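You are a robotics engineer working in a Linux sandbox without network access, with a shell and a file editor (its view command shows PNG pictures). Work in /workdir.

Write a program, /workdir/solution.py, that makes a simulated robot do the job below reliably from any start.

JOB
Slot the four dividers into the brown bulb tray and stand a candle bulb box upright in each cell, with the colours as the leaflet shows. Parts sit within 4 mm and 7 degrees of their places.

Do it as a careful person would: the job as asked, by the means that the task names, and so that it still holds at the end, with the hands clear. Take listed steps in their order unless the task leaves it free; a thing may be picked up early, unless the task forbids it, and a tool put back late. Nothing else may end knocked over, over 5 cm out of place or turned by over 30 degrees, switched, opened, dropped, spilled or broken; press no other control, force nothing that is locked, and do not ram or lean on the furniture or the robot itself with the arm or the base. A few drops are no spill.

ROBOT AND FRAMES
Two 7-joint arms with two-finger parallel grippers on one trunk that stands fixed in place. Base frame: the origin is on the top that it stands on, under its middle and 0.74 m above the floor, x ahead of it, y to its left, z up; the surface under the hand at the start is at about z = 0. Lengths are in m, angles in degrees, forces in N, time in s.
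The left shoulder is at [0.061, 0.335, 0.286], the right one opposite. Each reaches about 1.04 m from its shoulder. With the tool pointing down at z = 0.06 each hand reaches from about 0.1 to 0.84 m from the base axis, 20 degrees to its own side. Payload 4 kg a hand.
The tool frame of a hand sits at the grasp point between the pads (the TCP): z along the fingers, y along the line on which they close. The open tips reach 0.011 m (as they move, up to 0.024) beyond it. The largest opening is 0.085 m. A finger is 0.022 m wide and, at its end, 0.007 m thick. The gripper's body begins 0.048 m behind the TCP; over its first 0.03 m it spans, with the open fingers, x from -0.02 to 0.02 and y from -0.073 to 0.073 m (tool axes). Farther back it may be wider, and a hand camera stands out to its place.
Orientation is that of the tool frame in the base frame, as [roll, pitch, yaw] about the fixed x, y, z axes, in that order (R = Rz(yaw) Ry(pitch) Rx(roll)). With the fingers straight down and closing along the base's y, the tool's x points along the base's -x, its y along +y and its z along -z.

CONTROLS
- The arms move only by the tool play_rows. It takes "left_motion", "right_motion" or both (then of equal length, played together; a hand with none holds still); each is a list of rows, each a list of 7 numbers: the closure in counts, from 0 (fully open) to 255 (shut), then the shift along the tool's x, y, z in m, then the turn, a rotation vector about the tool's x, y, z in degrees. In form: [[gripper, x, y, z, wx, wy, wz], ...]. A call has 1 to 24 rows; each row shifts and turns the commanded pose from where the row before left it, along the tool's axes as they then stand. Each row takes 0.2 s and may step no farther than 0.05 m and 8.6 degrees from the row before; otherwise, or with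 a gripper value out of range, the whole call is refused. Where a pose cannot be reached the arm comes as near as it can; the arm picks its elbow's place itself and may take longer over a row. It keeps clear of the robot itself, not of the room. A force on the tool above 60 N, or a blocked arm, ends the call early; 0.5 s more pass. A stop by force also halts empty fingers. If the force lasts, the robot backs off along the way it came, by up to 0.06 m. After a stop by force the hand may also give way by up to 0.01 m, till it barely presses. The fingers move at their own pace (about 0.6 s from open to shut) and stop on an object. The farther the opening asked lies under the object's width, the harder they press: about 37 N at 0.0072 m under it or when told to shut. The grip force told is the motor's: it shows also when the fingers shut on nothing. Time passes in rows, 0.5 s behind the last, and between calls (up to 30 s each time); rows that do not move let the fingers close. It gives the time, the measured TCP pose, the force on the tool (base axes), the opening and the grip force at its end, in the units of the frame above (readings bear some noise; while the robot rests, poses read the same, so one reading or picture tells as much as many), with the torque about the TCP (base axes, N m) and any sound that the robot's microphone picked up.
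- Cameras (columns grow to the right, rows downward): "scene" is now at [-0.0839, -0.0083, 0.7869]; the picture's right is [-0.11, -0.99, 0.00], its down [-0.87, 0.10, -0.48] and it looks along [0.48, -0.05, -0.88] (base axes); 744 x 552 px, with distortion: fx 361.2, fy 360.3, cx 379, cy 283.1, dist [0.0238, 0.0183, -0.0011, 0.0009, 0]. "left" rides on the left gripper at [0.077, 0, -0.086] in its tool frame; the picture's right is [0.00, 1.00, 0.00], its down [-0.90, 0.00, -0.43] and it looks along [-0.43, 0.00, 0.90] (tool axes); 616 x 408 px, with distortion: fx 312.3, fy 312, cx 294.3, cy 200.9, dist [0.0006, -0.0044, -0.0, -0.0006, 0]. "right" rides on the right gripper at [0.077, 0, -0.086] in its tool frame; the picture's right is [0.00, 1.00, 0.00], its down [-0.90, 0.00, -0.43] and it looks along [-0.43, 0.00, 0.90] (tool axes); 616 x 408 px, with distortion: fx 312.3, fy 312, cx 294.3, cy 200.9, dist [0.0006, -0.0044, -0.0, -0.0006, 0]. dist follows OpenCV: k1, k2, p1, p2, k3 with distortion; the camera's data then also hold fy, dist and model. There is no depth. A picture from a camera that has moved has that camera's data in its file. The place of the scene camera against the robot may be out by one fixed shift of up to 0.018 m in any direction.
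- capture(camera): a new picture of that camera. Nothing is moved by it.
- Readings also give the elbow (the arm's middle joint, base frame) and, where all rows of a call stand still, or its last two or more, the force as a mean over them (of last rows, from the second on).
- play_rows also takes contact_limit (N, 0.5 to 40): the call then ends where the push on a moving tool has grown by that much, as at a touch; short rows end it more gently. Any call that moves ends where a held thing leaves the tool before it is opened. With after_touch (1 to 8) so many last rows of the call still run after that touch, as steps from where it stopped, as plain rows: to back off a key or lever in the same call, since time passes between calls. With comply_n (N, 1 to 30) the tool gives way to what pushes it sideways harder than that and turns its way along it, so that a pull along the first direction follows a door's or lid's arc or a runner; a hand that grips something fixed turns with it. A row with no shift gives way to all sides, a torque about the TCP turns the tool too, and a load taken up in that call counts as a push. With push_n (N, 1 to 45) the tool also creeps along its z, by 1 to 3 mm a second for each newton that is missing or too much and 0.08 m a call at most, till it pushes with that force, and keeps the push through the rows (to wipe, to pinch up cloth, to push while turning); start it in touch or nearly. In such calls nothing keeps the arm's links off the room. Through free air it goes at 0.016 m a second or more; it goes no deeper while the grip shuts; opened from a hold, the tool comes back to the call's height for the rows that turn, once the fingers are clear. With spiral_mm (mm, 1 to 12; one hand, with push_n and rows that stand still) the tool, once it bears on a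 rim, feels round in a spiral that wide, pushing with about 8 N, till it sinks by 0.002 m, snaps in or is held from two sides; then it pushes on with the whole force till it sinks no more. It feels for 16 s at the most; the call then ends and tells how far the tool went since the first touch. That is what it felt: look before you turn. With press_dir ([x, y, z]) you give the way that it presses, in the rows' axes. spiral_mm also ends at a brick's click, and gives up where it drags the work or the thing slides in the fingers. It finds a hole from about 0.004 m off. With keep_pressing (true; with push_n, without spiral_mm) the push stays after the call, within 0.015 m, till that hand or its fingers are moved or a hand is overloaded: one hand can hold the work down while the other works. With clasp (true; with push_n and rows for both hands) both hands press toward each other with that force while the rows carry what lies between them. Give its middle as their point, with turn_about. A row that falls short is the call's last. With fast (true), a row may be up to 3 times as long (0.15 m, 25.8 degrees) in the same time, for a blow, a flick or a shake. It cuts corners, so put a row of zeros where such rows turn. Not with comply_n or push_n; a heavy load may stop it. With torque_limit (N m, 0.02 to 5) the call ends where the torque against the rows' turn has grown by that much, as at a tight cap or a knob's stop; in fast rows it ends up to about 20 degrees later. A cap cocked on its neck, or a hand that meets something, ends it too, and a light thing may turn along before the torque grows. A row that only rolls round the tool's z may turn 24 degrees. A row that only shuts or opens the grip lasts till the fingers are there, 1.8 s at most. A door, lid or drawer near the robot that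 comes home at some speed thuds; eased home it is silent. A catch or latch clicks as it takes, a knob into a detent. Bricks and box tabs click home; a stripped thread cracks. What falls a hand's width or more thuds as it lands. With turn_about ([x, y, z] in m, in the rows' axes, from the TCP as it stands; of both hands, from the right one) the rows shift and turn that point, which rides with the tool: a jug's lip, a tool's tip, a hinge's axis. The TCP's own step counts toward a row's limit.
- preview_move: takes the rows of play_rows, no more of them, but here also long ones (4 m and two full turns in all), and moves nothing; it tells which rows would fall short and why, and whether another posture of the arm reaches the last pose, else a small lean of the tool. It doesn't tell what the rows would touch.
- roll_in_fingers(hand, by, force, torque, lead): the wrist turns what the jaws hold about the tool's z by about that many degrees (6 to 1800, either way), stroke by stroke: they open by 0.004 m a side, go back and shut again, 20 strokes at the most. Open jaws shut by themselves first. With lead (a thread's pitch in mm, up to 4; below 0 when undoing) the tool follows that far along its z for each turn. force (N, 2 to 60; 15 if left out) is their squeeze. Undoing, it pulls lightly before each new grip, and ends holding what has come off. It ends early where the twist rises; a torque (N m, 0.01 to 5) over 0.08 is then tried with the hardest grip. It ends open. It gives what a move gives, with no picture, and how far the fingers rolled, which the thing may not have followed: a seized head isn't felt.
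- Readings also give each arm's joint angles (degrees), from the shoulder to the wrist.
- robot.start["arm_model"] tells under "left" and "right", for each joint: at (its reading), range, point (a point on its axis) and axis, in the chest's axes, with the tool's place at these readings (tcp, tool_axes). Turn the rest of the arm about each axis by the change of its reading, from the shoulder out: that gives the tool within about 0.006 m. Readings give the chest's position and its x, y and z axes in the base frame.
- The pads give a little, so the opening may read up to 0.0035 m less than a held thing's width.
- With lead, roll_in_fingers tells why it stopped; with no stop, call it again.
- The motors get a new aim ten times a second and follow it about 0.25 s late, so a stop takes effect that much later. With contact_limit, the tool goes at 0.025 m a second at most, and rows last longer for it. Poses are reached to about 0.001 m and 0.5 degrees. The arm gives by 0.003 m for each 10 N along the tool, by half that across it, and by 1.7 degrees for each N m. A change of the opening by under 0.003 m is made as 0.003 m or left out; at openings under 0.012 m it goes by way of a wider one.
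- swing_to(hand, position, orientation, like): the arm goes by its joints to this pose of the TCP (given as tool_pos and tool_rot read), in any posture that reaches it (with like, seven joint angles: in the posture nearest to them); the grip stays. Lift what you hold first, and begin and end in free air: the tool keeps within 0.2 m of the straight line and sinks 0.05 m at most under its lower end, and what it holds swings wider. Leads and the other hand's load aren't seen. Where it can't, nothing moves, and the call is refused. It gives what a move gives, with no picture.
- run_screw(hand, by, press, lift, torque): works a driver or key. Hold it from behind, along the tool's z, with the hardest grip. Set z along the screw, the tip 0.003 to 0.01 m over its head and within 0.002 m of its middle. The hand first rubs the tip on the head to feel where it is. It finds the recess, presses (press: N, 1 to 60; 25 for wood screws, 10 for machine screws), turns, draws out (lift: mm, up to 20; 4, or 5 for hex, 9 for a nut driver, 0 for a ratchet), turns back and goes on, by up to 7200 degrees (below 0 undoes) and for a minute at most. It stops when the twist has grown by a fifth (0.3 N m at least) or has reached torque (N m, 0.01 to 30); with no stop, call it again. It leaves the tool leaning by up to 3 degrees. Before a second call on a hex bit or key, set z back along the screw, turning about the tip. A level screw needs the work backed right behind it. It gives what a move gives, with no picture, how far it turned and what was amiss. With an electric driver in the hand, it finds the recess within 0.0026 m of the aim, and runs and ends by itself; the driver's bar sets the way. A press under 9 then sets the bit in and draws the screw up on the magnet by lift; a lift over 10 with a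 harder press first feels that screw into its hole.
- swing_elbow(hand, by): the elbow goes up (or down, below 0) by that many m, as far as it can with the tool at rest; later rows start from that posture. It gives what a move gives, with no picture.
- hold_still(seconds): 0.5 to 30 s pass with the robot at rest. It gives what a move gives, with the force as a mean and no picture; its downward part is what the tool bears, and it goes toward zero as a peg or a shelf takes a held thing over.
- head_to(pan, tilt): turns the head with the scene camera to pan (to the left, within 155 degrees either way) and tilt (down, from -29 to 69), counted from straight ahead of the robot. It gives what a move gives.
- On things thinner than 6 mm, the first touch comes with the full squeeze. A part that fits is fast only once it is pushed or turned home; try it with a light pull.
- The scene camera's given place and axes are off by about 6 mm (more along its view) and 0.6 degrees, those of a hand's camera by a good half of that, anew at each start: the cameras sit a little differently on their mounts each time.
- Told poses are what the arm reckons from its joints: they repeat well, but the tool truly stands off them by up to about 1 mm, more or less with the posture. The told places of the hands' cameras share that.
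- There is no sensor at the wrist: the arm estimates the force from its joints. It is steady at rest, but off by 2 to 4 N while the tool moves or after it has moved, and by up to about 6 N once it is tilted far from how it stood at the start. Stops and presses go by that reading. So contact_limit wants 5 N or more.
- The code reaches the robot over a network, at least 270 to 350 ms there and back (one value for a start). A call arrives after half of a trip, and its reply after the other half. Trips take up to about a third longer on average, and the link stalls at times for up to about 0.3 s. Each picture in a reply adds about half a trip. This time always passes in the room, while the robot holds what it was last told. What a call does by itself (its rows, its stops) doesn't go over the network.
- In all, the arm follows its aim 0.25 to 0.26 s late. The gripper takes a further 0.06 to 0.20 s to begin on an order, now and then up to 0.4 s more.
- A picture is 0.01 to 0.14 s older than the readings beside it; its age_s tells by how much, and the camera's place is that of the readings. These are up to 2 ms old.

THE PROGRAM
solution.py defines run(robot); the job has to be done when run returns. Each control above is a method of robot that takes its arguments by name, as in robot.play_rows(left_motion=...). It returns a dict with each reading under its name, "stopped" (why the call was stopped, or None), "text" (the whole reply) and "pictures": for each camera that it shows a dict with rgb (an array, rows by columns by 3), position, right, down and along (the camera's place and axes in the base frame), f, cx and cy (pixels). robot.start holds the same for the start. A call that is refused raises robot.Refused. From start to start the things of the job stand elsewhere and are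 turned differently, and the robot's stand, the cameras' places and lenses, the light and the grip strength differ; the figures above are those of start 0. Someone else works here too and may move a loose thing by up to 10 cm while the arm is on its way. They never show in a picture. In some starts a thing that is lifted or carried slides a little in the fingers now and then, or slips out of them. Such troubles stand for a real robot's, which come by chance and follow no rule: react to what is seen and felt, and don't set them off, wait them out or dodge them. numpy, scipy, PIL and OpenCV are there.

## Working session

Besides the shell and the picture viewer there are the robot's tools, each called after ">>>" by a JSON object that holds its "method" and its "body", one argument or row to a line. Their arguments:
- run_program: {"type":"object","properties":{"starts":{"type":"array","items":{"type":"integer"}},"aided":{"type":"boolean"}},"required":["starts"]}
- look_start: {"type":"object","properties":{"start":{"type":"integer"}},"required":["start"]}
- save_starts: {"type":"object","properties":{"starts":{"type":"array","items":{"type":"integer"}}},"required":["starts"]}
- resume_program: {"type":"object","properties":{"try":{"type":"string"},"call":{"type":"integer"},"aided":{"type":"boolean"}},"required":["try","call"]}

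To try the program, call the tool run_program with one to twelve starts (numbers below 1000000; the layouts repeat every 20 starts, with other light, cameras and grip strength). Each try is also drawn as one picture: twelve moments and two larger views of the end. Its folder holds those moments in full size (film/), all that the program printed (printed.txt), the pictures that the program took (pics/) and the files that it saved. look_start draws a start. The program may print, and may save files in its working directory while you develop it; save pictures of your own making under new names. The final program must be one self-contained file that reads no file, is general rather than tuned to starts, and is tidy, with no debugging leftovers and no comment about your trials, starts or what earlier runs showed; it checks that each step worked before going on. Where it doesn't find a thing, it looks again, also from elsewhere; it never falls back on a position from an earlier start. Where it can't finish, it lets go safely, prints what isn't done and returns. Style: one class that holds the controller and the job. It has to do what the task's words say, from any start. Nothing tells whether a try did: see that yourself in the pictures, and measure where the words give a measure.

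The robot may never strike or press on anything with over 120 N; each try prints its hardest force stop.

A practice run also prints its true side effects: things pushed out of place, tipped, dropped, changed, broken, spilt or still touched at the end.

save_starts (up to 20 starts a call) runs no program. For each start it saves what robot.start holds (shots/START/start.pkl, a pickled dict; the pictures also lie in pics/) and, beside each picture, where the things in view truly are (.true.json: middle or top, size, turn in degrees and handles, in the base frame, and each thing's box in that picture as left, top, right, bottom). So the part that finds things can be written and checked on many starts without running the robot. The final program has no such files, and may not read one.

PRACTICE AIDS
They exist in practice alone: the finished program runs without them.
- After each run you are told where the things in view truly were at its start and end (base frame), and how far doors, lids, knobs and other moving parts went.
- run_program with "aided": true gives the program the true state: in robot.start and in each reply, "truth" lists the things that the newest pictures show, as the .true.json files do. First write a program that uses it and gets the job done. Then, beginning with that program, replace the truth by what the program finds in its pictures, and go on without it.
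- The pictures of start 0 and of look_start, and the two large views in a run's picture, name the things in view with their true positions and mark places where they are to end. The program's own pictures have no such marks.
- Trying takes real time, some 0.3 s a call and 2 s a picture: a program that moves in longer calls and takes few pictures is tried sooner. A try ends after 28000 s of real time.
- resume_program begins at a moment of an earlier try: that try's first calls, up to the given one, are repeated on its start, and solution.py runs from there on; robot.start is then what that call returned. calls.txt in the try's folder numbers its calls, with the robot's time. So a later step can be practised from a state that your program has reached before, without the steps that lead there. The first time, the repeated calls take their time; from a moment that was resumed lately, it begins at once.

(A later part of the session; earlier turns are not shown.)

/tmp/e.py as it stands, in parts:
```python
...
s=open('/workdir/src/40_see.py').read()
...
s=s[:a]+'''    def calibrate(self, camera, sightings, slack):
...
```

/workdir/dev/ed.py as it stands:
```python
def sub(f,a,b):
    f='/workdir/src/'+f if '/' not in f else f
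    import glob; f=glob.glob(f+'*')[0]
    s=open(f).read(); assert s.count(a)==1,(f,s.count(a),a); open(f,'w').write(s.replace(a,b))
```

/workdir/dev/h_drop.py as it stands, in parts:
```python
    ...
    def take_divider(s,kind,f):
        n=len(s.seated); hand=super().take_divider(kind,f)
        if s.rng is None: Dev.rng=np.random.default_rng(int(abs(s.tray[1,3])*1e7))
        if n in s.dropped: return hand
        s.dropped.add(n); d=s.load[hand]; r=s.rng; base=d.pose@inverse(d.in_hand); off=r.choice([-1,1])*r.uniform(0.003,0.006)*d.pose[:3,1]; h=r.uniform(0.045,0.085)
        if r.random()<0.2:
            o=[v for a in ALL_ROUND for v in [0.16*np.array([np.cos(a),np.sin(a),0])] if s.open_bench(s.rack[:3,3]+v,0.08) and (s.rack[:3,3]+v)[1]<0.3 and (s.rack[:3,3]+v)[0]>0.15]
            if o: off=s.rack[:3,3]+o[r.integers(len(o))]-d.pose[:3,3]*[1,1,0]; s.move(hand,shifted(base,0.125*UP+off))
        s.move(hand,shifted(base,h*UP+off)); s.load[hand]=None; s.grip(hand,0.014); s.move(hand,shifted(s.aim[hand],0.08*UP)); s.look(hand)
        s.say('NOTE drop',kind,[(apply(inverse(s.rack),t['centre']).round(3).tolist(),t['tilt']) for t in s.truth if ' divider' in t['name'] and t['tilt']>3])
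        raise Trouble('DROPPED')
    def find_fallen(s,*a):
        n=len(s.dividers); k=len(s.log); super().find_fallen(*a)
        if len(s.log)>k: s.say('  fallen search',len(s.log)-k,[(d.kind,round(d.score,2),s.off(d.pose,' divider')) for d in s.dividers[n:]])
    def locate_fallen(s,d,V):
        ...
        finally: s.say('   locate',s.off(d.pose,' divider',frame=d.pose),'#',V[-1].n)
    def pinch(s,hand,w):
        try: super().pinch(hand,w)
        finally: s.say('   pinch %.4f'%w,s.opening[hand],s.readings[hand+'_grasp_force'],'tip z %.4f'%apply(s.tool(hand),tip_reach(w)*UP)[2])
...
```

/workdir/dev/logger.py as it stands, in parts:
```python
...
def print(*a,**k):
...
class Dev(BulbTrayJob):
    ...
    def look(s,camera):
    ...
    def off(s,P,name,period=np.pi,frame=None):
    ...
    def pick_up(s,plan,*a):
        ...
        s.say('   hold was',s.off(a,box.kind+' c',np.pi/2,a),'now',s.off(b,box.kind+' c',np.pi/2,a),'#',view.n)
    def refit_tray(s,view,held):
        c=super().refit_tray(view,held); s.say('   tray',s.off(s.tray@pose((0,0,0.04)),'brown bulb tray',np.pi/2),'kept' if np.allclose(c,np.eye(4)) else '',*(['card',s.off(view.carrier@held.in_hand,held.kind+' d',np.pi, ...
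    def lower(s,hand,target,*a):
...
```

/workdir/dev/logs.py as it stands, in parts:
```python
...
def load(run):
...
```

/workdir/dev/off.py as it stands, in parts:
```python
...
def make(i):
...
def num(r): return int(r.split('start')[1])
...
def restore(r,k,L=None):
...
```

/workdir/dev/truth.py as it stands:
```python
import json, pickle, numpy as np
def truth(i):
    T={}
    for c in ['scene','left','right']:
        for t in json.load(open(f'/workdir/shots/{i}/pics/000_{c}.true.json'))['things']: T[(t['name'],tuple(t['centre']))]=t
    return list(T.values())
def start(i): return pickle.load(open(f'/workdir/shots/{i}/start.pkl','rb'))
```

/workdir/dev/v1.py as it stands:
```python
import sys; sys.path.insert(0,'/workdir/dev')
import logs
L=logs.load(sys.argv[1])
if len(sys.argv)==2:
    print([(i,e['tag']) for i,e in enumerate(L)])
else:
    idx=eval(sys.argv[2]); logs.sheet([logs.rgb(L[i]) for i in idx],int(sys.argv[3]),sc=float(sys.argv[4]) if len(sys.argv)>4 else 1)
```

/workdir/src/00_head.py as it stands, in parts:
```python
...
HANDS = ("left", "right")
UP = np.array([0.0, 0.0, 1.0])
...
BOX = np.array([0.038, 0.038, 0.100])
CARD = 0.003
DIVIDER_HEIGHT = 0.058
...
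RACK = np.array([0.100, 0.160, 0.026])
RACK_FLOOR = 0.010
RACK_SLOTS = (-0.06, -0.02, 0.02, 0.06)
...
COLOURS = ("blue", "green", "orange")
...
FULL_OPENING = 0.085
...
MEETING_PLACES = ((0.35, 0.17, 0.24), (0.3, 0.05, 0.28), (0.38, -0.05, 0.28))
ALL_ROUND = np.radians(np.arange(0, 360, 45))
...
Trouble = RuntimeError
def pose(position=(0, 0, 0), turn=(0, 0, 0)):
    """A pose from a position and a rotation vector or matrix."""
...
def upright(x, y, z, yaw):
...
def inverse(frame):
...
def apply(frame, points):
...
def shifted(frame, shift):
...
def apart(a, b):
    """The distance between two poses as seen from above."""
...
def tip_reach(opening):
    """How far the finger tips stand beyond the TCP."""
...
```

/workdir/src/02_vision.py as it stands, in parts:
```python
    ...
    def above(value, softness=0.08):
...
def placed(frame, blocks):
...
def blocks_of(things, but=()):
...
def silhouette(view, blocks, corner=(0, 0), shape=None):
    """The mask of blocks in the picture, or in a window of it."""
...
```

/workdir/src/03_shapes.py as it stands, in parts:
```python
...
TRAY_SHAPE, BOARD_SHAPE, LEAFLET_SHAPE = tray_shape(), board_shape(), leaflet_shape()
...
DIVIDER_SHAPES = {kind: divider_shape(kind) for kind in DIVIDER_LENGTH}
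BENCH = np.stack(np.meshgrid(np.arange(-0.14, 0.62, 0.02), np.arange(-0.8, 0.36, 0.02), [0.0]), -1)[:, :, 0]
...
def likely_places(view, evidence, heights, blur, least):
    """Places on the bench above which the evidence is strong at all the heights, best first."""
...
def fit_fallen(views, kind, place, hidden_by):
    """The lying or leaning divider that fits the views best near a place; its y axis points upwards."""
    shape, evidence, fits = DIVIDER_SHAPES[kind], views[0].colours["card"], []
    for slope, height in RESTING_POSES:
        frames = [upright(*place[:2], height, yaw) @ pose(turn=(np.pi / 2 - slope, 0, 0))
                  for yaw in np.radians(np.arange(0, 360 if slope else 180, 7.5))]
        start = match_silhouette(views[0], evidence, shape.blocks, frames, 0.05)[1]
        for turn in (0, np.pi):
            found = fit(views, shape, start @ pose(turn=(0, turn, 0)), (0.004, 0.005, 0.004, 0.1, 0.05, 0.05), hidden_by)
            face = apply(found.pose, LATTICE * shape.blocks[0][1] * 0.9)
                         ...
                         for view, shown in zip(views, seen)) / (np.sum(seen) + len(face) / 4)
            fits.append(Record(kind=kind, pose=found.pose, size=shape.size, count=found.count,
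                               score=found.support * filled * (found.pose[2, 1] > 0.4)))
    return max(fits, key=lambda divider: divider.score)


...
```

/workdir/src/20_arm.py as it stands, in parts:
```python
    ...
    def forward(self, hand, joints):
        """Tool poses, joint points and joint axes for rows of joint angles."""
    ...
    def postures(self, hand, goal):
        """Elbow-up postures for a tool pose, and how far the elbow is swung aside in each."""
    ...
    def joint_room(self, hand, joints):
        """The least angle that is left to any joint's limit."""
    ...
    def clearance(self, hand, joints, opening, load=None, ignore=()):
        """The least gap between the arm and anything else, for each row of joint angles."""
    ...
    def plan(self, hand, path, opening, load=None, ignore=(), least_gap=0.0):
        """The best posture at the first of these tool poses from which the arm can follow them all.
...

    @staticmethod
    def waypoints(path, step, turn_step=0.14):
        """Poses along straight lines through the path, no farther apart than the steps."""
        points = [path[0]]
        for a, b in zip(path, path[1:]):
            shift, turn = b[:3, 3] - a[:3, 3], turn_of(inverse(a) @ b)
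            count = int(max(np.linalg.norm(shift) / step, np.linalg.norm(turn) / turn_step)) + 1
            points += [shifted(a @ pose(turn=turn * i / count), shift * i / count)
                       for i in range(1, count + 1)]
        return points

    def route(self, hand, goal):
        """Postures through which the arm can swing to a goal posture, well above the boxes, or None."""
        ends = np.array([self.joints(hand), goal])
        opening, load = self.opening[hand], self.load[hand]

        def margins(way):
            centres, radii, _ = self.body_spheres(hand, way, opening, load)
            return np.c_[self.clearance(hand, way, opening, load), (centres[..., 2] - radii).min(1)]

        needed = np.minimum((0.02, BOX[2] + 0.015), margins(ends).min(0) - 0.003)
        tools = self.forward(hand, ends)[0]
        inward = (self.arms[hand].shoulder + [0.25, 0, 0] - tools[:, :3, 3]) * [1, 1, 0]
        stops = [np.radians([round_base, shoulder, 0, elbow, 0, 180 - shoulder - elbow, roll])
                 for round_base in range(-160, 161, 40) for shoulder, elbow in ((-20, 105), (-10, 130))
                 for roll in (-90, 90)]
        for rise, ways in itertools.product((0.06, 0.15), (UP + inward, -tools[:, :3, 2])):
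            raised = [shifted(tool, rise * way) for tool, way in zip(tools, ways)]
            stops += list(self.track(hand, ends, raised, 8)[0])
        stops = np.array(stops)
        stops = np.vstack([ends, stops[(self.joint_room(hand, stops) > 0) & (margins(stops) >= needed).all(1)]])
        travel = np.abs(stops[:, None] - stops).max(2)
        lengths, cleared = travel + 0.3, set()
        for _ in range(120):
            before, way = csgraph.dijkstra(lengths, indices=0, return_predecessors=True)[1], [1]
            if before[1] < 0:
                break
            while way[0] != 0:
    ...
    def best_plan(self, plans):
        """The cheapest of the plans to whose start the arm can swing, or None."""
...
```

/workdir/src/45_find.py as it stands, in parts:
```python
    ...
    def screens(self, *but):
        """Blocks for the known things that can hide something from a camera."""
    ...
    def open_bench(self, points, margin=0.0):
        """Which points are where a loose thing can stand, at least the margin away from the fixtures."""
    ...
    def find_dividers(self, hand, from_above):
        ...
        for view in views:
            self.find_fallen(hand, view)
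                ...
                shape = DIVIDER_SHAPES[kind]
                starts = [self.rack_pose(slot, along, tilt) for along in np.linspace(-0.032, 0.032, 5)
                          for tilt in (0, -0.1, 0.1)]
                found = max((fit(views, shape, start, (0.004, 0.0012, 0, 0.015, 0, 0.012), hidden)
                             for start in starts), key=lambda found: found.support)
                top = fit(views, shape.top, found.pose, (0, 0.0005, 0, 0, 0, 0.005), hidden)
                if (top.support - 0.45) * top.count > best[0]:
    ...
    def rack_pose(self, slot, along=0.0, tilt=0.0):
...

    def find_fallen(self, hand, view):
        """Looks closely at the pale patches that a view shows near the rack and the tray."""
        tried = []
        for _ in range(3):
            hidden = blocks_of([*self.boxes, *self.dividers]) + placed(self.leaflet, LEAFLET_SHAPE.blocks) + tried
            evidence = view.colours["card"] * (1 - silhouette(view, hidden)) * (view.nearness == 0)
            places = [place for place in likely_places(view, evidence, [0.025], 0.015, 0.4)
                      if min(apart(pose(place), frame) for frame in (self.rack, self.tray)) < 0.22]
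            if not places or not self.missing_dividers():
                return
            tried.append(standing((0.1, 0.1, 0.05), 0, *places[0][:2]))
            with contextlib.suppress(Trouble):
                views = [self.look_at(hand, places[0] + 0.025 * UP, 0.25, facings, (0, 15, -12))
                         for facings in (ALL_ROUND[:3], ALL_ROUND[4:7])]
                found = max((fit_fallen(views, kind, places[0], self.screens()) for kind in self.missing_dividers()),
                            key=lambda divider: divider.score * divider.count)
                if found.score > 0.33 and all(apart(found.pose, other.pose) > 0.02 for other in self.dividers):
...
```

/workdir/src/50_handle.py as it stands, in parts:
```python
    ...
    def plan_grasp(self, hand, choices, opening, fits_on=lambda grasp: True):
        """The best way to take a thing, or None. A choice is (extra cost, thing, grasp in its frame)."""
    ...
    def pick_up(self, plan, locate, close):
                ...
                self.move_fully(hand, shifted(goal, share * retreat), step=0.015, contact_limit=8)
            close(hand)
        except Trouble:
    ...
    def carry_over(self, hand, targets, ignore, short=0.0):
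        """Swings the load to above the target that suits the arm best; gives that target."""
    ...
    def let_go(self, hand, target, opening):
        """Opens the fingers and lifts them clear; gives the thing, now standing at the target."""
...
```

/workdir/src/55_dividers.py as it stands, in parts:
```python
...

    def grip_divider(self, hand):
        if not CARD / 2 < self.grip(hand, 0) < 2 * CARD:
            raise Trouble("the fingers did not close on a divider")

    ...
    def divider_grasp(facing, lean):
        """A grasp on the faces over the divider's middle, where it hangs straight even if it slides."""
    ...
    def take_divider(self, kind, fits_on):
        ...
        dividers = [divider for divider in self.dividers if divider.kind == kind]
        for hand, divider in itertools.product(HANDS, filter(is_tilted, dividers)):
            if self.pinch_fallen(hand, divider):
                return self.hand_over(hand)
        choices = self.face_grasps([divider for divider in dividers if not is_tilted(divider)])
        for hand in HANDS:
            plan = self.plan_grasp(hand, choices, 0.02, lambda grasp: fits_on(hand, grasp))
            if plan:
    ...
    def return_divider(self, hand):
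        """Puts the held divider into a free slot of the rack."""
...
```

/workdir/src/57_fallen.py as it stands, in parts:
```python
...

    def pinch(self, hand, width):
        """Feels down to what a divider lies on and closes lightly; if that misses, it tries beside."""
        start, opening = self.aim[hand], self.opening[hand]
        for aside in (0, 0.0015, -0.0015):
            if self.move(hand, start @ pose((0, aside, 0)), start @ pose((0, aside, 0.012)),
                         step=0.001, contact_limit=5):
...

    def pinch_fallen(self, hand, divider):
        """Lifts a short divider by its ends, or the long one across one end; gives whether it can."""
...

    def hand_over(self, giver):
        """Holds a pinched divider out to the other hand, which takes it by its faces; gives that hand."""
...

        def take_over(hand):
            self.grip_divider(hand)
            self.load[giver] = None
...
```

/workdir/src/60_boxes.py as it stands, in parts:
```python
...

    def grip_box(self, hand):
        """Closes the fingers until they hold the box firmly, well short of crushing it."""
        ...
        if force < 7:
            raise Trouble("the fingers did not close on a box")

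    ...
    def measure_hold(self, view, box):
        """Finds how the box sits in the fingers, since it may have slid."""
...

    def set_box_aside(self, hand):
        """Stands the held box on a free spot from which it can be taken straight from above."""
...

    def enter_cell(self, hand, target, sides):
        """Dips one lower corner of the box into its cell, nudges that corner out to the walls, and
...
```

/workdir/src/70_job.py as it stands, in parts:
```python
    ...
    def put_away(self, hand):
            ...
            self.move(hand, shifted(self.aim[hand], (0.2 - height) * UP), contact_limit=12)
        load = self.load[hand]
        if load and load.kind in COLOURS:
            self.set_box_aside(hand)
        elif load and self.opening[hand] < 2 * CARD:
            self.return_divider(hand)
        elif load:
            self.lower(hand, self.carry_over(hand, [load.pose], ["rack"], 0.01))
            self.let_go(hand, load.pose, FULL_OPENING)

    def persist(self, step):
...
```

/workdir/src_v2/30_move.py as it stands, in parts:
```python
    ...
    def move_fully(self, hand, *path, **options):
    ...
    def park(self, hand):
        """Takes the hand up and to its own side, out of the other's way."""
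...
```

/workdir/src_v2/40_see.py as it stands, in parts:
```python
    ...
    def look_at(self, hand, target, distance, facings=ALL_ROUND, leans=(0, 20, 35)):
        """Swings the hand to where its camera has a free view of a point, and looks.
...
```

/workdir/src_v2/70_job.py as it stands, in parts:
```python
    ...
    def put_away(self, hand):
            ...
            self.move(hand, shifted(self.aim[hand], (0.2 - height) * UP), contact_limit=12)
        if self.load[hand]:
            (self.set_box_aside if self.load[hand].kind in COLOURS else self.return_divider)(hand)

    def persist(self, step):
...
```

```bash
cd /workdir; for n in 46 42; do tail -n +3 runs/017_start$n/say.txt | cut -c1-170 | head -22; echo; done; python3 dev/v1.py 017_start46 | cut -c300-1200; python3 dev/v1.py 017_start42 | cut -c400-1500
```

```text
 124.9 rack [-0.  -0.9 -0. ] yaw -0.2 tilt 0.0/0 [('short', '[-0.1  0.3 -0. ] yaw -0.2 tilt 0.1/0'), ('short', '[ 0.  -0.2 -0. ] yaw -0.2 tilt 0.1/0'), ('short', '[-0.2  
 148.6  pick left long [0.36 0.22] lean 0 gap 0.013 [ 0.5  0.3 -0. ] yaw -0.6 tilt 0.0/0 F 28.9 # 19
 158.0 NOTE drop long [([-0.085, -0.111, 0.002], 90)]
>>> Trying again: DROPPED
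 189.9   fallen search 4 [('short', np.float64(0.53), '[-17.2  38.6   0.3] yaw -0.5 tilt 89.9/90'), ('long', np.float64(0.51), '[-0.5 -0.6 -1.3] yaw -0.4 tilt 89.9/90')]
 189.9 rack [-0.6 -0.7  0. ] yaw -0.5 tilt 0.0/0 [('short', '[-42.3   0.    0.4] yaw -0.5 tilt 89.9/90'), ('long', '[-0.3 -1.3 -0.7] yaw -0.4 tilt 89.9/90'), ('short', '[
>>> Trying again: no long divider can be taken
 237.8   fallen search 2 [('long', np.float64(0.62), '[-0.1 -0.9 -0.8] yaw -0.4 tilt 89.2/90')]
 237.8 rack [-0.2 -0.9  0. ] yaw -0.2 tilt 0.0/0 [('long', '[-0.8 -0.8 -0.5] yaw -0.4 tilt 89.2/90'), ('short', '[-0.3  0.2  0. ] yaw -0.1 tilt 0.0/0'), ('short', '[-0.1 
>>> Trying again: no long divider can be taken
 286.0   fallen search 2 [('long', np.float64(0.61), '[-0.2 -0.9 -0.7] yaw -0.4 tilt 89.1/90')]
 286.0 rack [-0.2 -0.7  0. ] yaw -0.2 tilt 0.0/0 [('long', '[-0.7 -0.7 -0.5] yaw -0.4 tilt 89.1/90'), ('short', '[-0.1  0.1  0. ] yaw -0.1 tilt 0.4/0'), ('short', '[ 0.1 
>>> Trying again: no long divider can be taken
 333.9   fallen search 2 [('long', np.float64(0.6), '[-0.2 -0.8 -0.6] yaw -0.5 tilt 89.1/90')]
 333.9 rack [-0.6 -0.6  0. ] yaw -0.3 tilt 0.0/0 [('long', '[-0.7 -0.6 -0.6] yaw -0.5 tilt 89.1/90'), ('short', '[-0.5 -0.3 -0. ] yaw -0.2 tilt 0.4/0'), ('short', '[-0.3 
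>>> Trying again: no long divider can be taken
 381.6   fallen search 2 [('long', np.float64(0.61), '[-0.1 -0.8 -0.9] yaw -0.4 tilt 89.0/90')]
 381.6 rack [-0.1 -0.9  0. ] yaw -0.3 tilt 0.0/0 [('long', '[-0.7 -0.9 -0.4] yaw -0.4 tilt 89.0/90'), ('short', '[-0.1  0.   0. ] yaw -0.1 tilt 0.1/0'), ('short', '[ 0.  
>>> Stopped: no long divider can be taken. Not done: long divider, middle divider, left divider, right divider, box 1 of the back row, box 2 of the back row, box 3 of the
>>> cpu 42 pictures 48 clock 398.2

 126.9 rack [0.  0.4 0. ] yaw -0.1 tilt 0.0/0 [('short', '[-0.1 -0.  -0. ] yaw 0.2 tilt 0.4/0'), ('short', '[-0.3 -0.3 -0. ] yaw -0.2 tilt 0.2/0'), ('short', '[ 0.3  1.1 
 148.6 SLIPPED stopped in row 5 (left hand): the held t [0.313, 0.1488, 0.1613] from [0.31 0.15 0.04]
 150.2  pick left long [0.31 0.15] lean 0 gap 0.013 [0.4 0.  0. ] yaw -0.4 tilt 0.0/0 F 28.6 # 19
>>> Trying again: the long part slipped out of the fingers
 165.2 rack [-0.2  0.7  0. ] yaw -0.3 tilt 0.0/0 [('short', '[-0.2  0.2 -0. ] yaw -1.0 tilt 0.1/0'), ('short', '[-0.7 -0.7 -0. ] yaw -0.4 tilt 0.4/0'), ('short', '[ 0.5  
 187.2  pick left long [0.31 0.15] lean 0 gap 0.013 [-0.2 -0.8  0. ] yaw -0.8 tilt 0.0/1 F 31.3 # 24
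 192.1 NOTE drop long []
>>> Trying again: DROPPED
 231.2   fallen search 4 []
 231.2 rack [0.7 0.3 0. ] yaw -0.2 tilt 0.0/0 [('short', '[0.8 0.5 0. ] yaw -0.3 tilt 0.7/0'), ('short', '[0.5 0.2 0. ] yaw 0.0 tilt 0.6/0'), ('short', '[ 1.6 -0.8  0.3] 
 268.6   fallen search 4 []
>>> Trying again: no long divider can be taken
 286.3 rack [0.1 0.4 0. ] yaw -0.2 tilt 0.0/0 [('short', '[ 0.5  0.6 -0. ] yaw -0.7 tilt 0.4/0'), ('short', '[-0.  -0.5 -0. ] yaw -0.4 tilt 0.6/0'), ('short', '[ 0.5 -1.2
 321.5   fallen search 4 []
>>> Trying again: no long divider can be taken
 336.0 rack [0.  1.1 0. ] yaw -0.1 tilt 0.0/0 [('short', '[ 0.3  0.5 -0. ] yaw -0.1 tilt 0.0/0'), ('short', '[ 0.2 -0.1 -0. ] yaw -0.4 tilt 0.0/0'), ('short', '[ 0.8 -1. 
 371.0   fallen search 4 []
>>> Trying again: no long divider can be taken
 385.4 rack [0.3 1.2 0. ] yaw -0.1 tilt 0.0/0 [('short', '[0.2 0.8 0. ] yaw -0.1 tilt 0.1/0'), ('short', '[0.  0.2 0. ] yaw -0.5 tilt 0.1/0'), ('short', '[ 0.7 -0.7  0.2]
 420.4   fallen search 4 []
>>> Stopped: no long divider can be taken. Not done: long divider, middle divider, left divider, right divider, box 1 of the back row, box 2 of the back row, box 3 of the
>>> cpu 60 pictures 62 clock 425.2

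 'calibrate_hand calibrate_hand'), (9, 'calibrate_hand calibrate_hand'), (10, 'calibrate_hand calibrate_hand'), (11, 'calibrate_hand calibrate_hand'), (12, 'calibrate_hand calibrate_hand'), (13, 'calibrate_hand calibrate_hand'), (14, 'calibrate_hand calibrate_hand'), (15, 'find_rack take_divider'), (16, 'find_rack take_divider'), (17, 'find_dividers find_dividers'), (18, 'pick_up pick_up take_divider'), (19, 'pick_up pick_up take_divider'), (20, 'take_divider slot_divider fit_dividers'), (21, 'find_rack take_divider'), (22, 'find_rack take_divider'), (23, 'find_dividers find_dividers'), (24, 'find_fallen find_fallen'), (25, 'find_fallen find_fallen'), (26, 'find_fallen find_fallen'), (27, 'find_fallen find_fallen'), (28, 'find_rack take_divider'), (29, 'find_rack take_divider'), (30, 'find_dividers find_dividers'), (31, 'find_fallen find_fallen'), (32, 'find_fallen find_fallen'), (33, 'fi
ate_hand'), (11, 'calibrate_hand calibrate_hand'), (12, 'calibrate_hand calibrate_hand'), (13, 'calibrate_hand calibrate_hand'), (14, 'calibrate_hand calibrate_hand'), (15, 'find_rack take_divider'), (16, 'find_rack take_divider'), (17, 'find_dividers find_dividers'), (18, 'pick_up pick_up take_divider'), (19, 'pick_up pick_up take_divider'), (20, 'find_rack take_divider'), (21, 'find_rack take_divider'), (22, 'find_dividers find_dividers'), (23, 'pick_up pick_up take_divider'), (24, 'pick_up pick_up take_divider'), (25, 'take_divider slot_divider fit_dividers'), (26, 'find_rack take_divider'), (27, 'find_rack take_divider'), (28, 'find_dividers find_dividers'), (29, 'find_fallen find_fallen'), (30, 'find_fallen find_fallen'), (31, 'find_fallen find_fallen'), (32, 'find_fallen find_fallen'), (33, 'take_divider take_divider'), (34, 'find_fallen find_fallen'), (35, 'find_fallen find_fallen'),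 (36, 'find_fallen find_fallen'), (37, 'find_fallen find_fallen'), (38, 'find_rack take_divider'), (39, 'find_rack take_divider'), (40, 'find_dividers find_dividers'), (41, 'take_divider take_divide
```

```bash
cd /workdir; python3 dev/v1.py 017_start46 "[28,29,31]" 3 0.75; cat > dev/t5.py <<'E'
exec(open('/workdir/dev/off.py').read())
r='017_start46'; L=logs.load(r); s,v=restore(r,33,L); s,v=restore(r,32,L)
s.dividers=[]; V=[restore(r,k,L)[1] for k in (31,32)]
d=fit_fallen(V,'long',np.array([0.172,0.198,0]),s.screens()); s.dividers=[d]
onto=pose(turn=[(0, 1, 0), (0, 0, -1), (-1, 0, 0)])
for al in (-.068,-.05,.05,.068):
  for tu in (1,-1):
    for lean in (0,.35,-.35):
        g=d.pose@pose((al,0,0))@onto@upright(0,0,0,tu*np.pi/2)@pose(turn=(0,lean,0))@pose((0,0,-tip_reach(.068)-.004))
        j,sw=s.postures('left',g); print(al,tu,lean,g[:3,3],len(j),s.joint_room('left',j).round(2) if len(j) else '',(s.clearance('left',j,.068,None,[d])*1000).round(0) if len(j) else '')
E
python3 dev/t5.py
```

```text
-0.068 1 0 [0.2  0.13 0.02] 9 [-0.17 -0.05 -0.03 -0.06 -0.03 -0.07 -0.02 -0.07 -0.02] [ -8.  -8.  -8.  -8.  -8.  -8.  -8. -44.  -8.]
-0.068 1 0.35 [0.2  0.13 0.02] 9 [-0.23  0.07 -0.02  0.29  0.22  0.28  0.33  0.28  0.33] [ -8.  -8.  -8.  -8.  -8.  -8.  -8. -52.  -8.]
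-0.068 1 -0.35 [0.2  0.14 0.02] 0  
-0.068 -1 0 [0.2  0.13 0.02] 9 [-0.04 -0.05 -0.03 -0.06 -0.03 -0.07 -0.02 -0.07 -0.02] [ -8.  -8.  -8.  -8.  -8.  -8.  -8. -44.  -8.]
-0.068 -1 0.35 [0.2  0.14 0.02] 0  
-0.068 -1 -0.35 [0.2  0.13 0.02] 9 [0.31 0.3  0.31 0.29 0.32 0.28 0.33 0.28 0.33] [ -8.  -8.  -8.  -8.  -8.  -8.  -8. -51.  -8.]
-0.05 1 0 [0.19 0.15 0.02] 9 [-0.1  -0.11 -0.09 -0.12 -0.08 -0.13 -0.08 -0.13 -0.07] [-11. -11. -11. -11. -11. -11. -11. -36. -11.]
-0.05 1 0.35 [0.19 0.14 0.02] 9 [-0.23  0.08  0.01  0.23  0.25  0.22  0.27  0.22  0.27] [-10. -10. -10. -10. -10. -10. -10. -52. -10.]
-0.05 1 -0.35 [0.19 0.16 0.02] 0  
-0.05 -1 0 [0.19 0.15 0.02] 9 [-0.1  -0.11 -0.09 -0.12 -0.08 -0.12 -0.08 -0.13 -0.07] [-11. -11. -11. -11. -11. -11. -11. -36. -11.]
-0.05 -1 0.35 [0.19 0.16 0.02] 0  
-0.05 -1 -0.35 [0.19 0.14 0.02] 9 [0.25 0.24 0.26 0.23 0.26 0.23 0.27 0.22 0.27] [-10. -10. -10. -10. -10. -10. -10. -52. -10.]
0.05 1 0 [0.15 0.24 0.02] 0  
0.05 1 0.35 [0.15 0.24 0.02] 9 [-0.18 -0.08 -0.06 -0.08 -0.05 -0.09 -0.04 -0.09 -0.04] [  1.   1.   1.   1.   1.   1.   1. -34.   1.]
0.05 1 -0.35 [0.15 0.25 0.02] 0  
0.05 -1 0 [0.15 0.24 0.02] 0  
0.05 -1 0.35 [0.15 0.25 0.02] 0  
0.05 -1 -0.35 [0.15 0.24 0.02] 9 [-0.07 -0.07 -0.06 -0.08 -0.05 -0.09 -0.04 -0.09 -0.04] [  1.   1.   1.   1.   1.   1.   1. -33.   1.]
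0.068 1 0 [0.14 0.26 0.02] 0  
0.068 1 0.35 [0.15 0.25 0.02] 9 [-0.12 -0.13 -0.11 -0.14 -0.11 -0.15 -0.1  -0.15 -0.1 ] [ -1.  -1.  -1.  -1.  -1.  -1.  -1. -23.  -1.]
0.068 1 -0.35 [0.14 0.27 0.02] 0  
0.068 -1 0 [0.14 0.26 0.02] 0  
0.068 -1 0.35 [0.14 0.27 0.02] 0  
0.068 -1 -0.35 [0.15 0.25 0.02] 9 [-0.12 -0.13 -0.11 -0.14 -0.11 -0.15 -0.1  -0.15 -0.1 ] [  1.   1.   1.   1.   1.   1.   1. -23.   1.]
```

View /workdir/v/a.png

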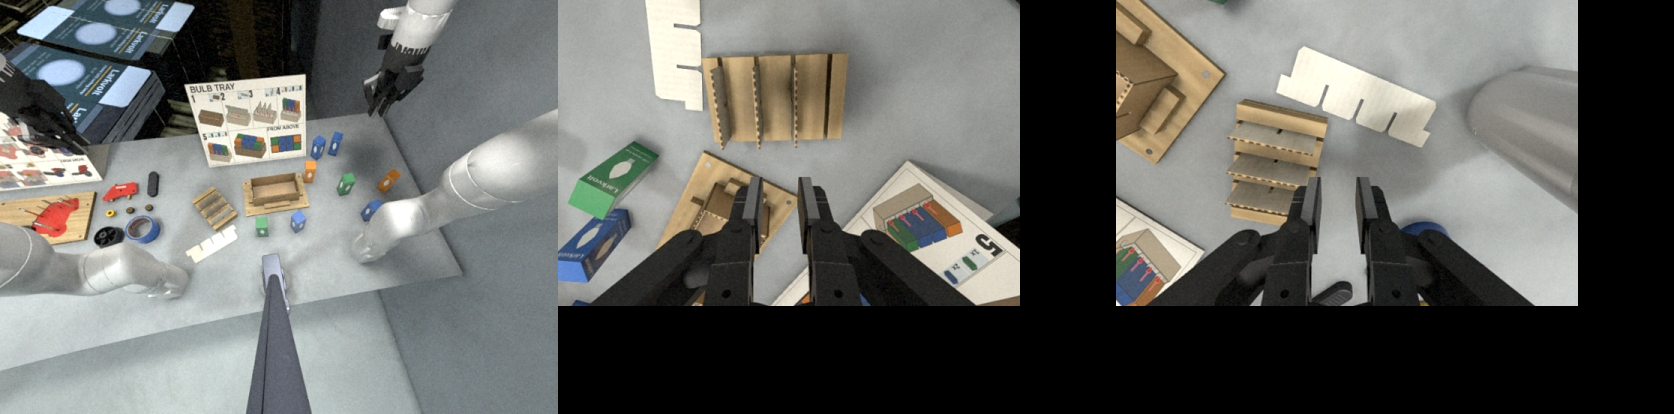

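```bash
cd /workdir; python3 - <<'E'
exec(open('/workdir/dev/ed.py').read())
s=open('/workdir/src/57_fallen.py').read()
a=s.index('    def pinch_fallen'); b=s.index('    def hand_over')
s=s[:a]+'''    def plan_pinch(self, hand, divider):
        """A plan to take a short divider by its ends, or the long one across its width near one end."""
        slope = np.arctan2(divider.pose[2, 2], divider.pose[2, 1])
        onto_face = pose(turn=[(0, 1, 0), (0, 0, -1), (-1, 0, 0)])
        if divider.kind == "short":
            skew, holds = 0, [onto_face]
            leans = [lean for lean in (0.15, 0, -0.2, -0.35, -0.55, -0.8) if abs(lean - slope) < 0.8]
        else:
            # Where its lower edge is on the bench, only upright fingers get at that edge.
            skew, leans = slope * (divider.pose[2, 3] < RACK[2]), (0, -0.2, 0.2, -0.35, 0.35)
            holds = [pose((along, 0, 0), (skew, 0, 0)) @ onto_face @ upright(0, 0, 0, turn)
                     for along in (-0.068, 0.068) for turn in (np.pi / 2, -np.pi / 2)]
        width = np.abs(holds[0][:3, 1]) @ divider.size
        opening = min(width + 0.01, FULL_OPENING)
        back = tip_reach(opening) + 0.004 - abs(np.sin(skew)) * DIVIDER_HEIGHT / 2
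        choices = [(4 * abs(lean), divider, hold @ pose(turn=(0, lean, 0)) @ pose(-(back + 0.01 * abs(lean)) * UP))
                   for hold in holds for lean in leans]
        return self.plan_grasp(hand, choices, opening)

'''+s[b:]
open('/workdir/src/57_fallen.py','w').write(s)
sub('57','''    def pinch(self, hand, width):
        """Feels down to what a divider lies on and closes lightly; if that misses, it tries beside."""
        start, opening = self.aim[hand], self.opening[hand]
''','''    def pinch(self, hand, divider):
        """Feels down to what a divider lies on and closes lightly; if that misses, it tries beside."""
        start, opening = self.aim[hand], self.opening[hand]
        width = np.abs(start[:3, 1] @ divider.pose[:3, :3]) @ divider.size
''')
sub('57','start @ pose((0, aside, 0.012))','start @ pose((0, aside, 0.013))')
sub('57','def take_over(hand):\n            self.grip_divider(hand)','def take_over(hand, divider):\n            self.grip_divider(hand, divider)')
sub('55','def grip_divider(self, hand):','def grip_divider(self, hand, divider):')
sub('55','raise Trouble("the fingers did not close on a divider")','raise Trouble(f"the fingers did not close on the {divider.kind} divider")')
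sub('60','def grip_box(self, hand):','def grip_box(self, hand, box):')
sub('60','raise Trouble("the fingers did not close on a box")','raise Trouble(f"the fingers did not close on the {box.kind} box")')
sub('50','close(hand)','close(hand, thing)')
sub('55','''            if self.pinch_fallen(hand, divider):
                return self.hand_over(hand)''','''            plan = self.plan_pinch(hand, divider)
            if plan:
                self.pick_up(plan, self.locate_fallen, self.pinch)
                self.dividers = []
                return self.hand_over(hand)''')
s=open('/workdir/src/45_find.py').read()
a=s.index('    def find_fallen')
s=s[:a]+'''    def find_fallen(self, hand, view):
        """Looks closely at the pale patches that a view shows near the rack and the tray."""
        kind = "short" if "long divider" in self.seated else "long"
        hidden = blocks_of([*self.boxes, *self.dividers]) + placed(self.leaflet, LEAFLET_SHAPE.blocks)
        evidence = view.colours["card"] * (1 - silhouette(view, hidden)) * (view.nearness == 0)
        places = [place for place in likely_places(view, evidence, [0.025], 0.015, 0.45)
                  if min(apart(pose(place), frame) for frame in (self.rack, self.tray)) < 0.22]
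        for place in places[:2]:
            if any(map(is_tilted, self.dividers)):
                return
            with contextlib.suppress(Trouble):
                views = [self.look_at(hand, place + 0.025 * UP, 0.25, facings, (0, 15, -12, 30))
                         for facings in (ALL_ROUND[:3], ALL_ROUND[4:7])]
                found = fit_fallen(views, kind, place, self.screens())
                self.dividers += [found] * (found.score > 0.33)
'''
open('/workdir/src/45_find.py','w').write(s)
sub('45','''self.dividers += [found] * (found.score > 0.33)''','''if found.score > 0.33:
                    self.dividers.append(found)''')
sub('03','''pose=found.pose, size=shape.size, count=found.count,
                               score=''','''pose=found.pose, size=shape.size,
                               score=''')
sub('45','''                starts = [self.rack_pose(slot, along, tilt) for along in np.linspace(-0.032, 0.032, 5)
                          for tilt in (0, -0.1, 0.1)]
''','''                starts = [self.rack_pose(slot, along, tilt) for along in np.linspace(-0.032, 0.032, 5)
                          for tilt in (0, -0.1, 0.1)]
                starts += [shifted(self.rack_pose(slot + beside), (RACK[2] - RACK_FLOOR) * UP)
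                           for beside in (-0.004, 0.004)]
''')
E
cat > dev/t6.py <<'E'
exec(open('/workdir/dev/off.py').read())
import os,sys
R={}
for d in sorted(glob.glob('/workdir/runs/01[1-4]*')): R[num(os.path.basename(d))%20]=os.path.basename(d)
for lay in eval(sys.argv[1]):
    if lay not in R: print(lay,'none'); continue
    r=R[lay]; L=logs.load(r); k=[k for k,e in enumerate(L) if e['tag'].startswith('pick_up')][0]
    s,v=restore(r,k,L); s.swing=make.__globals__['fake_swing'](s); s.grip=lambda h,o:s.opening.__setitem__(h,o)
    D=sorted(s.dividers,key=lambda d:apply(inverse(s.rack),d.pose[:3,3])[1]); o=[]
    for i,d in enumerate(D):
      for side in (-1,1):
        end=not 0<=i+side<4
        for case in (['end','bench'] if end else ['lean','flat']):
            if d.kind=='long' and case=='flat': continue
            if case=='lean' and D[i+side].kind=='long': continue
            y,z,t={'lean':(0.019,0.044,49),'flat':(0.03,0.028,90),'end':(0.035,0.017,124),'bench':(0.065,0.0015,90)}[case]
            P=s.rack@pose((0,RACK_SLOTS[i]+side*y,z),(-side*np.radians(t),0,0))
            if P[2,1]<0: P=P@upright(0,0,0,np.pi)
            f=Record(kind=d.kind,size=d.size,pose=P)
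            s.dividers=[f]+[e for j,e in enumerate(D) if j!=i and (d.kind=='long' or e.kind=='short') and not(case=='flat' and j==i+side)]
            res='X'
            for h in HANDS:
                s.park(h); p=s.plan_pinch(h,f)
                if p: res=h[0]+'%.0f'%(p.gap*1000); break
            o.append(d.kind[0]+case[:2]+':'+res)
    print(lay,*o,flush=True)
E
python3 - <<'E'
s=open('/workdir/dev/off.py').read()
s+='''
def fake_swing(s):
    def swing(p):
        hand,j=p.hand,p.joints
        s.readings[hand+'_joint angles']=np.degrees(j); T=s.forward(hand,j[None])[0][0]
        s.readings[hand+'_tool_pos']=T[:3,3]; s.readings[hand+'_tool_rot']=Rotation.from_matrix(T[:3,:3]).as_euler('xyz',degrees=True); s.aim[hand]=T
    return swing
'''
open('/workdir/dev/off.py','w').write(s)
E
(python3 dev/t6.py "range(0,10)" > v/o1.txt 2>&1 & python3 dev/t6.py "range(10,20)" > v/o2.txt 2>&1; wait); cat v/o1.txt v/o2.txt
```

```text
0 len:X lbe:X lle:X sfl:l5 sle:l16 sfl:l5 sle:X sfl:l5 sle:l14 sfl:l6 sle:X sfl:l5 sen:l3 sbe:r4
1 len:X lbe:X lle:l11 sfl:l5 sle:l4 sfl:l5 sle:X sfl:l5 sle:l15 sfl:l5 sle:X sfl:l5 sen:l3 sbe:l5
2 sen:l5 sbe:l5 sle:X sfl:l5 sle:l14 sfl:l5 sle:X sfl:l5 sle:l15 sfl:l5 sfl:l5 lle:l5 len:l4 lbe:l4
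3 sen:l7 sbe:l4 sle:X sfl:l5 sle:l14 sfl:l5 sle:l16 sfl:l5 sle:l15 sfl:l5 sfl:l5 lle:l5 len:l4 lbe:l4
4 sen:X sbe:X sle:X sfl:X sle:l14 sfl:l5 sle:X sfl:r5 sle:l15 sfl:l6 sfl:l6 lle:l5 len:l4 lbe:l4
5 sen:l5 sbe:r4 sle:X sfl:l5 sle:l14 sfl:l5 sle:X sfl:l5 sle:l15 sfl:l5 sfl:l5 lle:l5 len:l4 lbe:l4
6 sen:l8 sbe:l4 sle:l16 sfl:l5 sle:l14 sfl:l5 sle:l7 sfl:l5 sle:l15 sfl:l5 sfl:l5 lle:l5 len:l4 lbe:l4
7 sen:l8 sbe:l4 sle:l15 sfl:l5 sle:l14 sfl:l5 sle:l16 sfl:l5 sle:l15 sfl:l5 sfl:l5 lle:l5 len:l4 lbe:l4
8 len:l4 lbe:l4 lle:l5 sfl:l5 sle:l15 sfl:l6 sle:X sfl:l6 sle:l13 sfl:l6 sle:X sfl:l6 sen:X sbe:X
9 sen:r7 sbe:r4 sle:X sfl:r5 sle:l14 sfl:l6 sle:X sfl:l6 sle:l15 sfl:l6 sfl:l5 lle:l5 len:l4 lbe:l5
10 len:l4 lbe:X lle:l8 sfl:l5 sle:l13 sfl:l6 sle:X sfl:l6 sle:l14 sfl:l6 sle:X sfl:X sen:X sbe:X
11 sen:r5 sbe:r1 sle:X sfl:l6 sle:l14 sfl:l6 sle:X sfl:l6 sle:l15 sfl:l6 sfl:l5 lle:l5 len:l4 lbe:l4
12 len:l4 lbe:X lle:l3 sfl:l6 sle:l15 sfl:l6 sle:X sfl:l6 sle:l14 sfl:l6 sle:X sfl:r6 sen:X sbe:X
13 sen:l5 sbe:l5 sle:X sfl:l5 sle:l13 sfl:l5 sle:X sfl:l5 sle:l15 sfl:l5 sfl:l5 lle:l5 len:l4 lbe:l4
14 sen:r3 sbe:r5 sle:X sfl:r5 sle:l14 sfl:l6 sle:X sfl:l6 sle:l15 sfl:l6 sfl:l5 lle:l5 len:l4 lbe:l4
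15 sen:l7 sbe:l4 sle:r15 sfl:l5 sle:l14 sfl:l5 sle:l16 sfl:l5 sle:l15 sfl:l5 sfl:l5 lle:l5 len:l4 lbe:l4
16 sen:X sbe:r1 sle:X sfl:l6 sle:l14 sfl:l6 sle:r11 sfl:l5 sle:l15 sfl:l5 sfl:l5 lle:l5 len:l4 lbe:l4
17 sen:l7 sbe:l4 sle:r15 sfl:l5 sle:l14 sfl:l5 sle:r13 sfl:l5 sle:l15 sfl:l5 sfl:l5 lle:l5 len:l4 lbe:l4
18 len:l4 lbe:l1 lle:l5 sfl:l5 sle:l15 sfl:l5 sle:X sfl:l5 sle:l14 sfl:l6 sle:X sfl:l6 sen:X sbe:X
19 sen:r6 sbe:r4 sle:X sfl:r5 sle:l14 sfl:l6 sle:r8 sfl:l6 sle:l15 sfl:l6 sfl:l5 lle:l5 len:l4 lbe:l4
```

```bash
cd /workdir; cat > dev/t4.py <<'E'
exec(open('/workdir/dev/off.py').read())
onto=pose(turn=[(0, 1, 0), (0, 0, -1), (-1, 0, 0)])
s=make(6); s.grip=lambda h,o:s.opening.__setitem__(h,o); s.dividers=[]; giver,taker=HANDS
for sh in (0,-0.008,-0.015):
  for beyond in (0.003,0.008):
    o=[]
    for t in (0.15,0.35,0.55,0.72):
        g=pose((0,0,sh))@onto@pose(turn=(0,t,0))@pose((0,0,-tip_reach(.082)+beyond)); w=.082
        s.load={h:None for h in HANDS}
        for h in HANDS: s.park(h)
        held=Record(kind='short',size=DIVIDER_SHAPES['short'].size,in_hand=inverse(g)); s.load[giver]=held; s.opening[giver]=w
        tilt=np.arctan2(-held.in_hand[2,1],-held.in_hand[2,2])/2
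        goal=upright(*MEETING_PLACES[0],0)@pose(turn=(tilt,0,0))
        p=s.best_plan([s.plan(giver,[goal@g],w,held)]); s.swing(p)
        best=-1
        for op in (0.02,0.014):
            G=goal@s.divider_grasp(0,0); j,_=s.postures(taker,G); o.append('%.0f'%(1000*s.clearance(taker,j,op).max()))
        o.append('| (%.0f)'%np.degrees(2*tilt))
    print(sh,beyond,*o)
E
python3 dev/t4.py
```

```text
0 0.003 17 18 | (81) -1 0 | (70) -20 -20 | (58) -40 -40 | (49)
0 0.008 13 14 | (81) -5 -4 | (70) -22 -22 | (58) -40 -40 | (49)
-0.008 0.003 21 22 | (81) 1 2 | (70) -18 -17 | (58) -34 -34 | (49)
-0.008 0.008 17 18 | (81) -3 -2 | (70) -23 -21 | (58) -34 -33 | (49)
-0.015 0.003 24 25 | (81) 3 4 | (70) -18 -17 | (58) -33 -32 | (49)
-0.015 0.008 21 22 | (81) -0 1 | (70) -21 -20 | (58) -38 -37 | (49)
```

```bash
cd /workdir; python3 - <<'E'
exec(open('/workdir/dev/ed.py').read())
sub('57','''            skew, holds = 0, [onto_face]
            leans = [lean for lean in (0.15, 0, -0.2, -0.35, -0.55, -0.8) if abs(lean - slope) < 0.8]
''','''            skew, holds = 0, [onto_face, onto_face @ upright(0, 0, 0, np.pi)]
            leans = (0.15, 0, -0.2, -0.35, -0.55, -0.8, 0.35, 0.55, 0.8)
''')
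sub('57','''(4 * abs(lean), divider''','''(4 * abs(lean) + 6 * (divider.kind == "short" and (lean > 0.15 or hold is not holds[0])), divider''')
sub('57','(0, -0.2, 0.2, -0.35, 0.35)','(0, -0.2, 0.2, -0.35, 0.35, -0.55, 0.55)')
E
sed -i "s/res=h\[0\]+'%.0f'%(p.gap\*1000); break/res=h[0]+'%.0f'%(p.gap*1000)+('R' if d.kind=='short' and (p.grasp[2,0]>0 or p.grasp[2,2]<-0.2) else ''); break/" dev/t6.py
(python3 dev/t6.py "[0,1,2,4,8]" > v/o1.txt 2>&1 & python3 dev/t6.py "[9,10,12,16,18]" > v/o2.txt 2>&1; wait); cat v/o1.txt v/o2.txt
```

```text
0 len:X lbe:X lle:X sfl:l5 sle:l16 sfl:l5 sle:l8R sfl:l5 sle:l14 sfl:l6 sle:l7R sfl:l5 sen:l3 sbe:l5R
1 len:X lbe:X lle:l11 sfl:l5 sle:l4 sfl:l5 sle:l11R sfl:l5 sle:l15 sfl:l5 sle:l7R sfl:l5 sen:l3 sbe:l5
2 sen:l5 sbe:l5 sle:l14R sfl:l5 sle:l14 sfl:l5 sle:l14R sfl:l5 sle:l15 sfl:l5 sfl:l5 lle:l5 len:l4 lbe:l4
4 sen:X sbe:X sle:r7R sfl:l6R sle:l14 sfl:l5 sle:X sfl:l6R sle:l15 sfl:l6 sfl:l6 lle:l5 len:l4 lbe:l4
8 len:l4 lbe:l4 lle:l5 sfl:l5 sle:l15 sfl:l6 sle:l7R sfl:l6 sle:l13 sfl:l6 sle:X sfl:l6 sen:X sbe:X
9 sen:r7 sbe:r4 sle:r12R sfl:l6R sle:l14 sfl:l6 sle:l7R sfl:l6 sle:l15 sfl:l6 sfl:l5 lle:l5 len:l4 lbe:l5
10 len:l4 lbe:X lle:l8 sfl:l5 sle:l13 sfl:l6 sle:X sfl:l6 sle:l14 sfl:l6 sle:X sfl:l6R sen:X sbe:X
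12 len:l4 lbe:X lle:l3 sfl:l6 sle:l15 sfl:l6 sle:r1R sfl:l6 sle:l14 sfl:l6 sle:r7R sfl:l6R sen:X sbe:X
16 sen:X sbe:r1 sle:l7R sfl:l6 sle:l14 sfl:l6 sle:l7R sfl:l5 sle:l15 sfl:l5 sfl:l5 lle:l5 len:l4 lbe:l4
18 len:l4 lbe:l1 lle:l5 sfl:l5 sle:l15 sfl:l5 sle:l7R sfl:l5 sle:l14 sfl:l6 sle:l7R sfl:l6 sen:X sbe:r5R
```

```bash
cd /workdir; python3 - <<'E'
exec(open('/workdir/dev/ed.py').read())
s=open('/workdir/src/57_fallen.py').read()
a=s.index('    def plan_pinch'); b=s.index('    def hand_over')
s=s[:a]+'''    @staticmethod
    def blocks_top(grasp):
        """Whether the hand or its camera keeps the other hand from a pinched divider's top edge."""
        return grasp[2, 2] < -0.2 or grasp[2, 0] > 0.5

    def plan_pinch(self, hand, divider):
        """A plan to take a short divider by its ends, or the long one across its width near one end."""
        onto_face, skew = pose(turn=[(0, 1, 0), (0, 0, -1), (-1, 0, 0)]), 0.0
        holds = [onto_face @ upright(0, 0, 0, turn) for turn in (0, np.pi)]
        if divider.kind == "long":
            if divider.pose[2, 3] < RACK[2]:
                # Only upright fingers get at an edge that lies on the bench.
                skew = np.arctan2(divider.pose[2, 2], divider.pose[2, 1])
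            holds = [pose((along, 0, 0), (skew, 0, 0)) @ hold @ upright(0, 0, 0, np.pi / 2)
                     for hold in holds for along in (-0.068, 0.068)]
        opening = min(np.abs(holds[0][:3, 1]) @ divider.size + 0.01, FULL_OPENING)
        back = tip_reach(opening) + 0.004 - abs(np.sin(skew)) * DIVIDER_HEIGHT / 2
        choices = []
        for hold, lean, sign in itertools.product(holds, (0, 0.15, 0.35, 0.55, 0.75), (1, -1)):
            grasp = hold @ pose(turn=(0, sign * lean, 0)) @ pose(-(back + 0.01 * lean) * UP)
            choices.append((4 * lean + 6 * self.blocks_top(grasp), divider, grasp))
        return self.plan_grasp(hand, choices, opening)

    def recover(self, divider):
        """Gets a fallen divider into a hand by its faces; gives that hand, or None."""
        for _ in range(2):
            plan = self.plan_pinch("left", divider) or self.plan_pinch("right", divider)
            if plan is None:
                break
            self.pick_up(plan, self.locate_fallen, self.pinch)
            self.dividers = []
            if not self.blocks_top(plan.grasp):
                return self.hand_over(plan.hand)
            self.set_aside(plan.hand)
        return None

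'''+s[b:]
open('/workdir/src/57_fallen.py','w').write(s)
sub('55','''        for hand, divider in itertools.product(HANDS, filter(is_tilted, dividers)):
            plan = self.plan_pinch(hand, divider)
            if plan:
                self.pick_up(plan, self.locate_fallen, self.pinch)
                self.dividers = []
                return self.hand_over(hand)''','''        for divider in filter(is_tilted, dividers):
            hand = self.recover(divider)
            if hand:
                return hand''')
s=open('/workdir/src/60_boxes.py').read()
a=s.index('    def set_box_aside'); b=s.index('    def enter_cell')
s=s[:a]+s[b:]; s=s.replace('set_box_aside','set_aside')
open('/workdir/src/60_boxes.py','w').write(s)
sub('50','''    def refit_tray(''','''    def handy_spots(self, hand):
        """Free spots that this hand reaches and the right hand can work on from straight above."""
        spots = BENCH[self.open_bench(BENCH, 0.06) & (self.unseen < 0.35)]

        def distance(point):
            return np.linalg.norm(spots[:, :2] - point[:2], axis=1)

        room = np.min([distance(self.rack[:3, 3]) - 0.07, *(distance(box.pose[:3, 3]) for box in self.boxes)], 0)
        score = (np.minimum(room, 0.12) - 0.05 * distance(self.tray[:3, 3])
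                 - 0.3 * np.abs(distance(self.arms["right"].shoulder) - 0.33)
                 - 0.3 * np.maximum(distance(self.arms[hand].shoulder) - 0.55, 0))
        return spots[np.argsort(-score)[:12:3]]

    def set_aside(self, hand):
        """Stands the held box, or lays the pinched divider, on a free spot."""
        load = self.load[hand]
        is_box = load.kind in COLOURS
        rest, short = (pose(BOX[2] / 2 * UP), 0.0) if is_box else (pose(CARD / 2 * UP, (np.pi / 2, 0, 0)), 0.025)
        targets = [upright(*spot, yaw) @ rest for spot in self.handy_spots(hand) for yaw in ALL_ROUND]
        target = self.carry_over(hand, targets, [], short)
        if is_box:
            self.measure_hold(self.look(hand), load)
        self.move_fully(hand, shifted(target @ inverse(load.in_hand), (short + 0.03) * UP), contact_limit=10)
        if self.lower(hand, target) > short + 0.012:
            raise Trouble(f"something is in the way of the {load.kind} part")
        self.let_go(hand, target, min(self.opening[hand] + 0.018, FULL_OPENING))
        (self.boxes if is_box else self.dividers).append(load)

    def refit_tray(''')
sub('70','''        load = self.load[hand]
        if load and load.kind in COLOURS:
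            self.set_box_aside(hand)
        elif load and self.opening[hand] < 2 * CARD:
            self.return_divider(hand)
        elif load:
            self.lower(hand, self.carry_over(hand, [load.pose], ["rack"], 0.01))
            self.let_go(hand, load.pose, FULL_OPENING)
''','''        if self.load[hand]:
            (self.return_divider if self.opening[hand] < 2 * CARD else self.set_aside)(hand)
''')
sub('45','''                  if min(apart(pose(place), frame) for frame in (self.rack, self.tray)) < 0.22]''','''                  if self.open_bench(place) or min(apart(pose(place), self.rack), apart(pose(place), self.tray)) < 0.16]''')
sub('45','''the pale patches that a view shows near the rack and the tray.''','''the pale patches that a view shows, in case one is a fallen divider.''')
E
sed -i 's/def pinch(s,hand,w):/def pinch(s,hand,d):\n        w=np.abs(s.aim[hand][:3,1]@d.pose[:3,:3])@d.size/; s/super().pinch(hand,w)/super().pinch(hand,d)/; s/round(d.score,2)/round(float(d.score),2)/; s/if r.random()<0.2:/if r.random()<0.15:/; s/<0.3 and (s.rack\[:3,3\]+v)\[0\]>0.15/<0.3 and (s.rack[:3,3]+v)[0]>0.24/' dev/h_drop.py; dev/build.sh dev dev/h_drop.py
```

```text
1821 solution.py
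```

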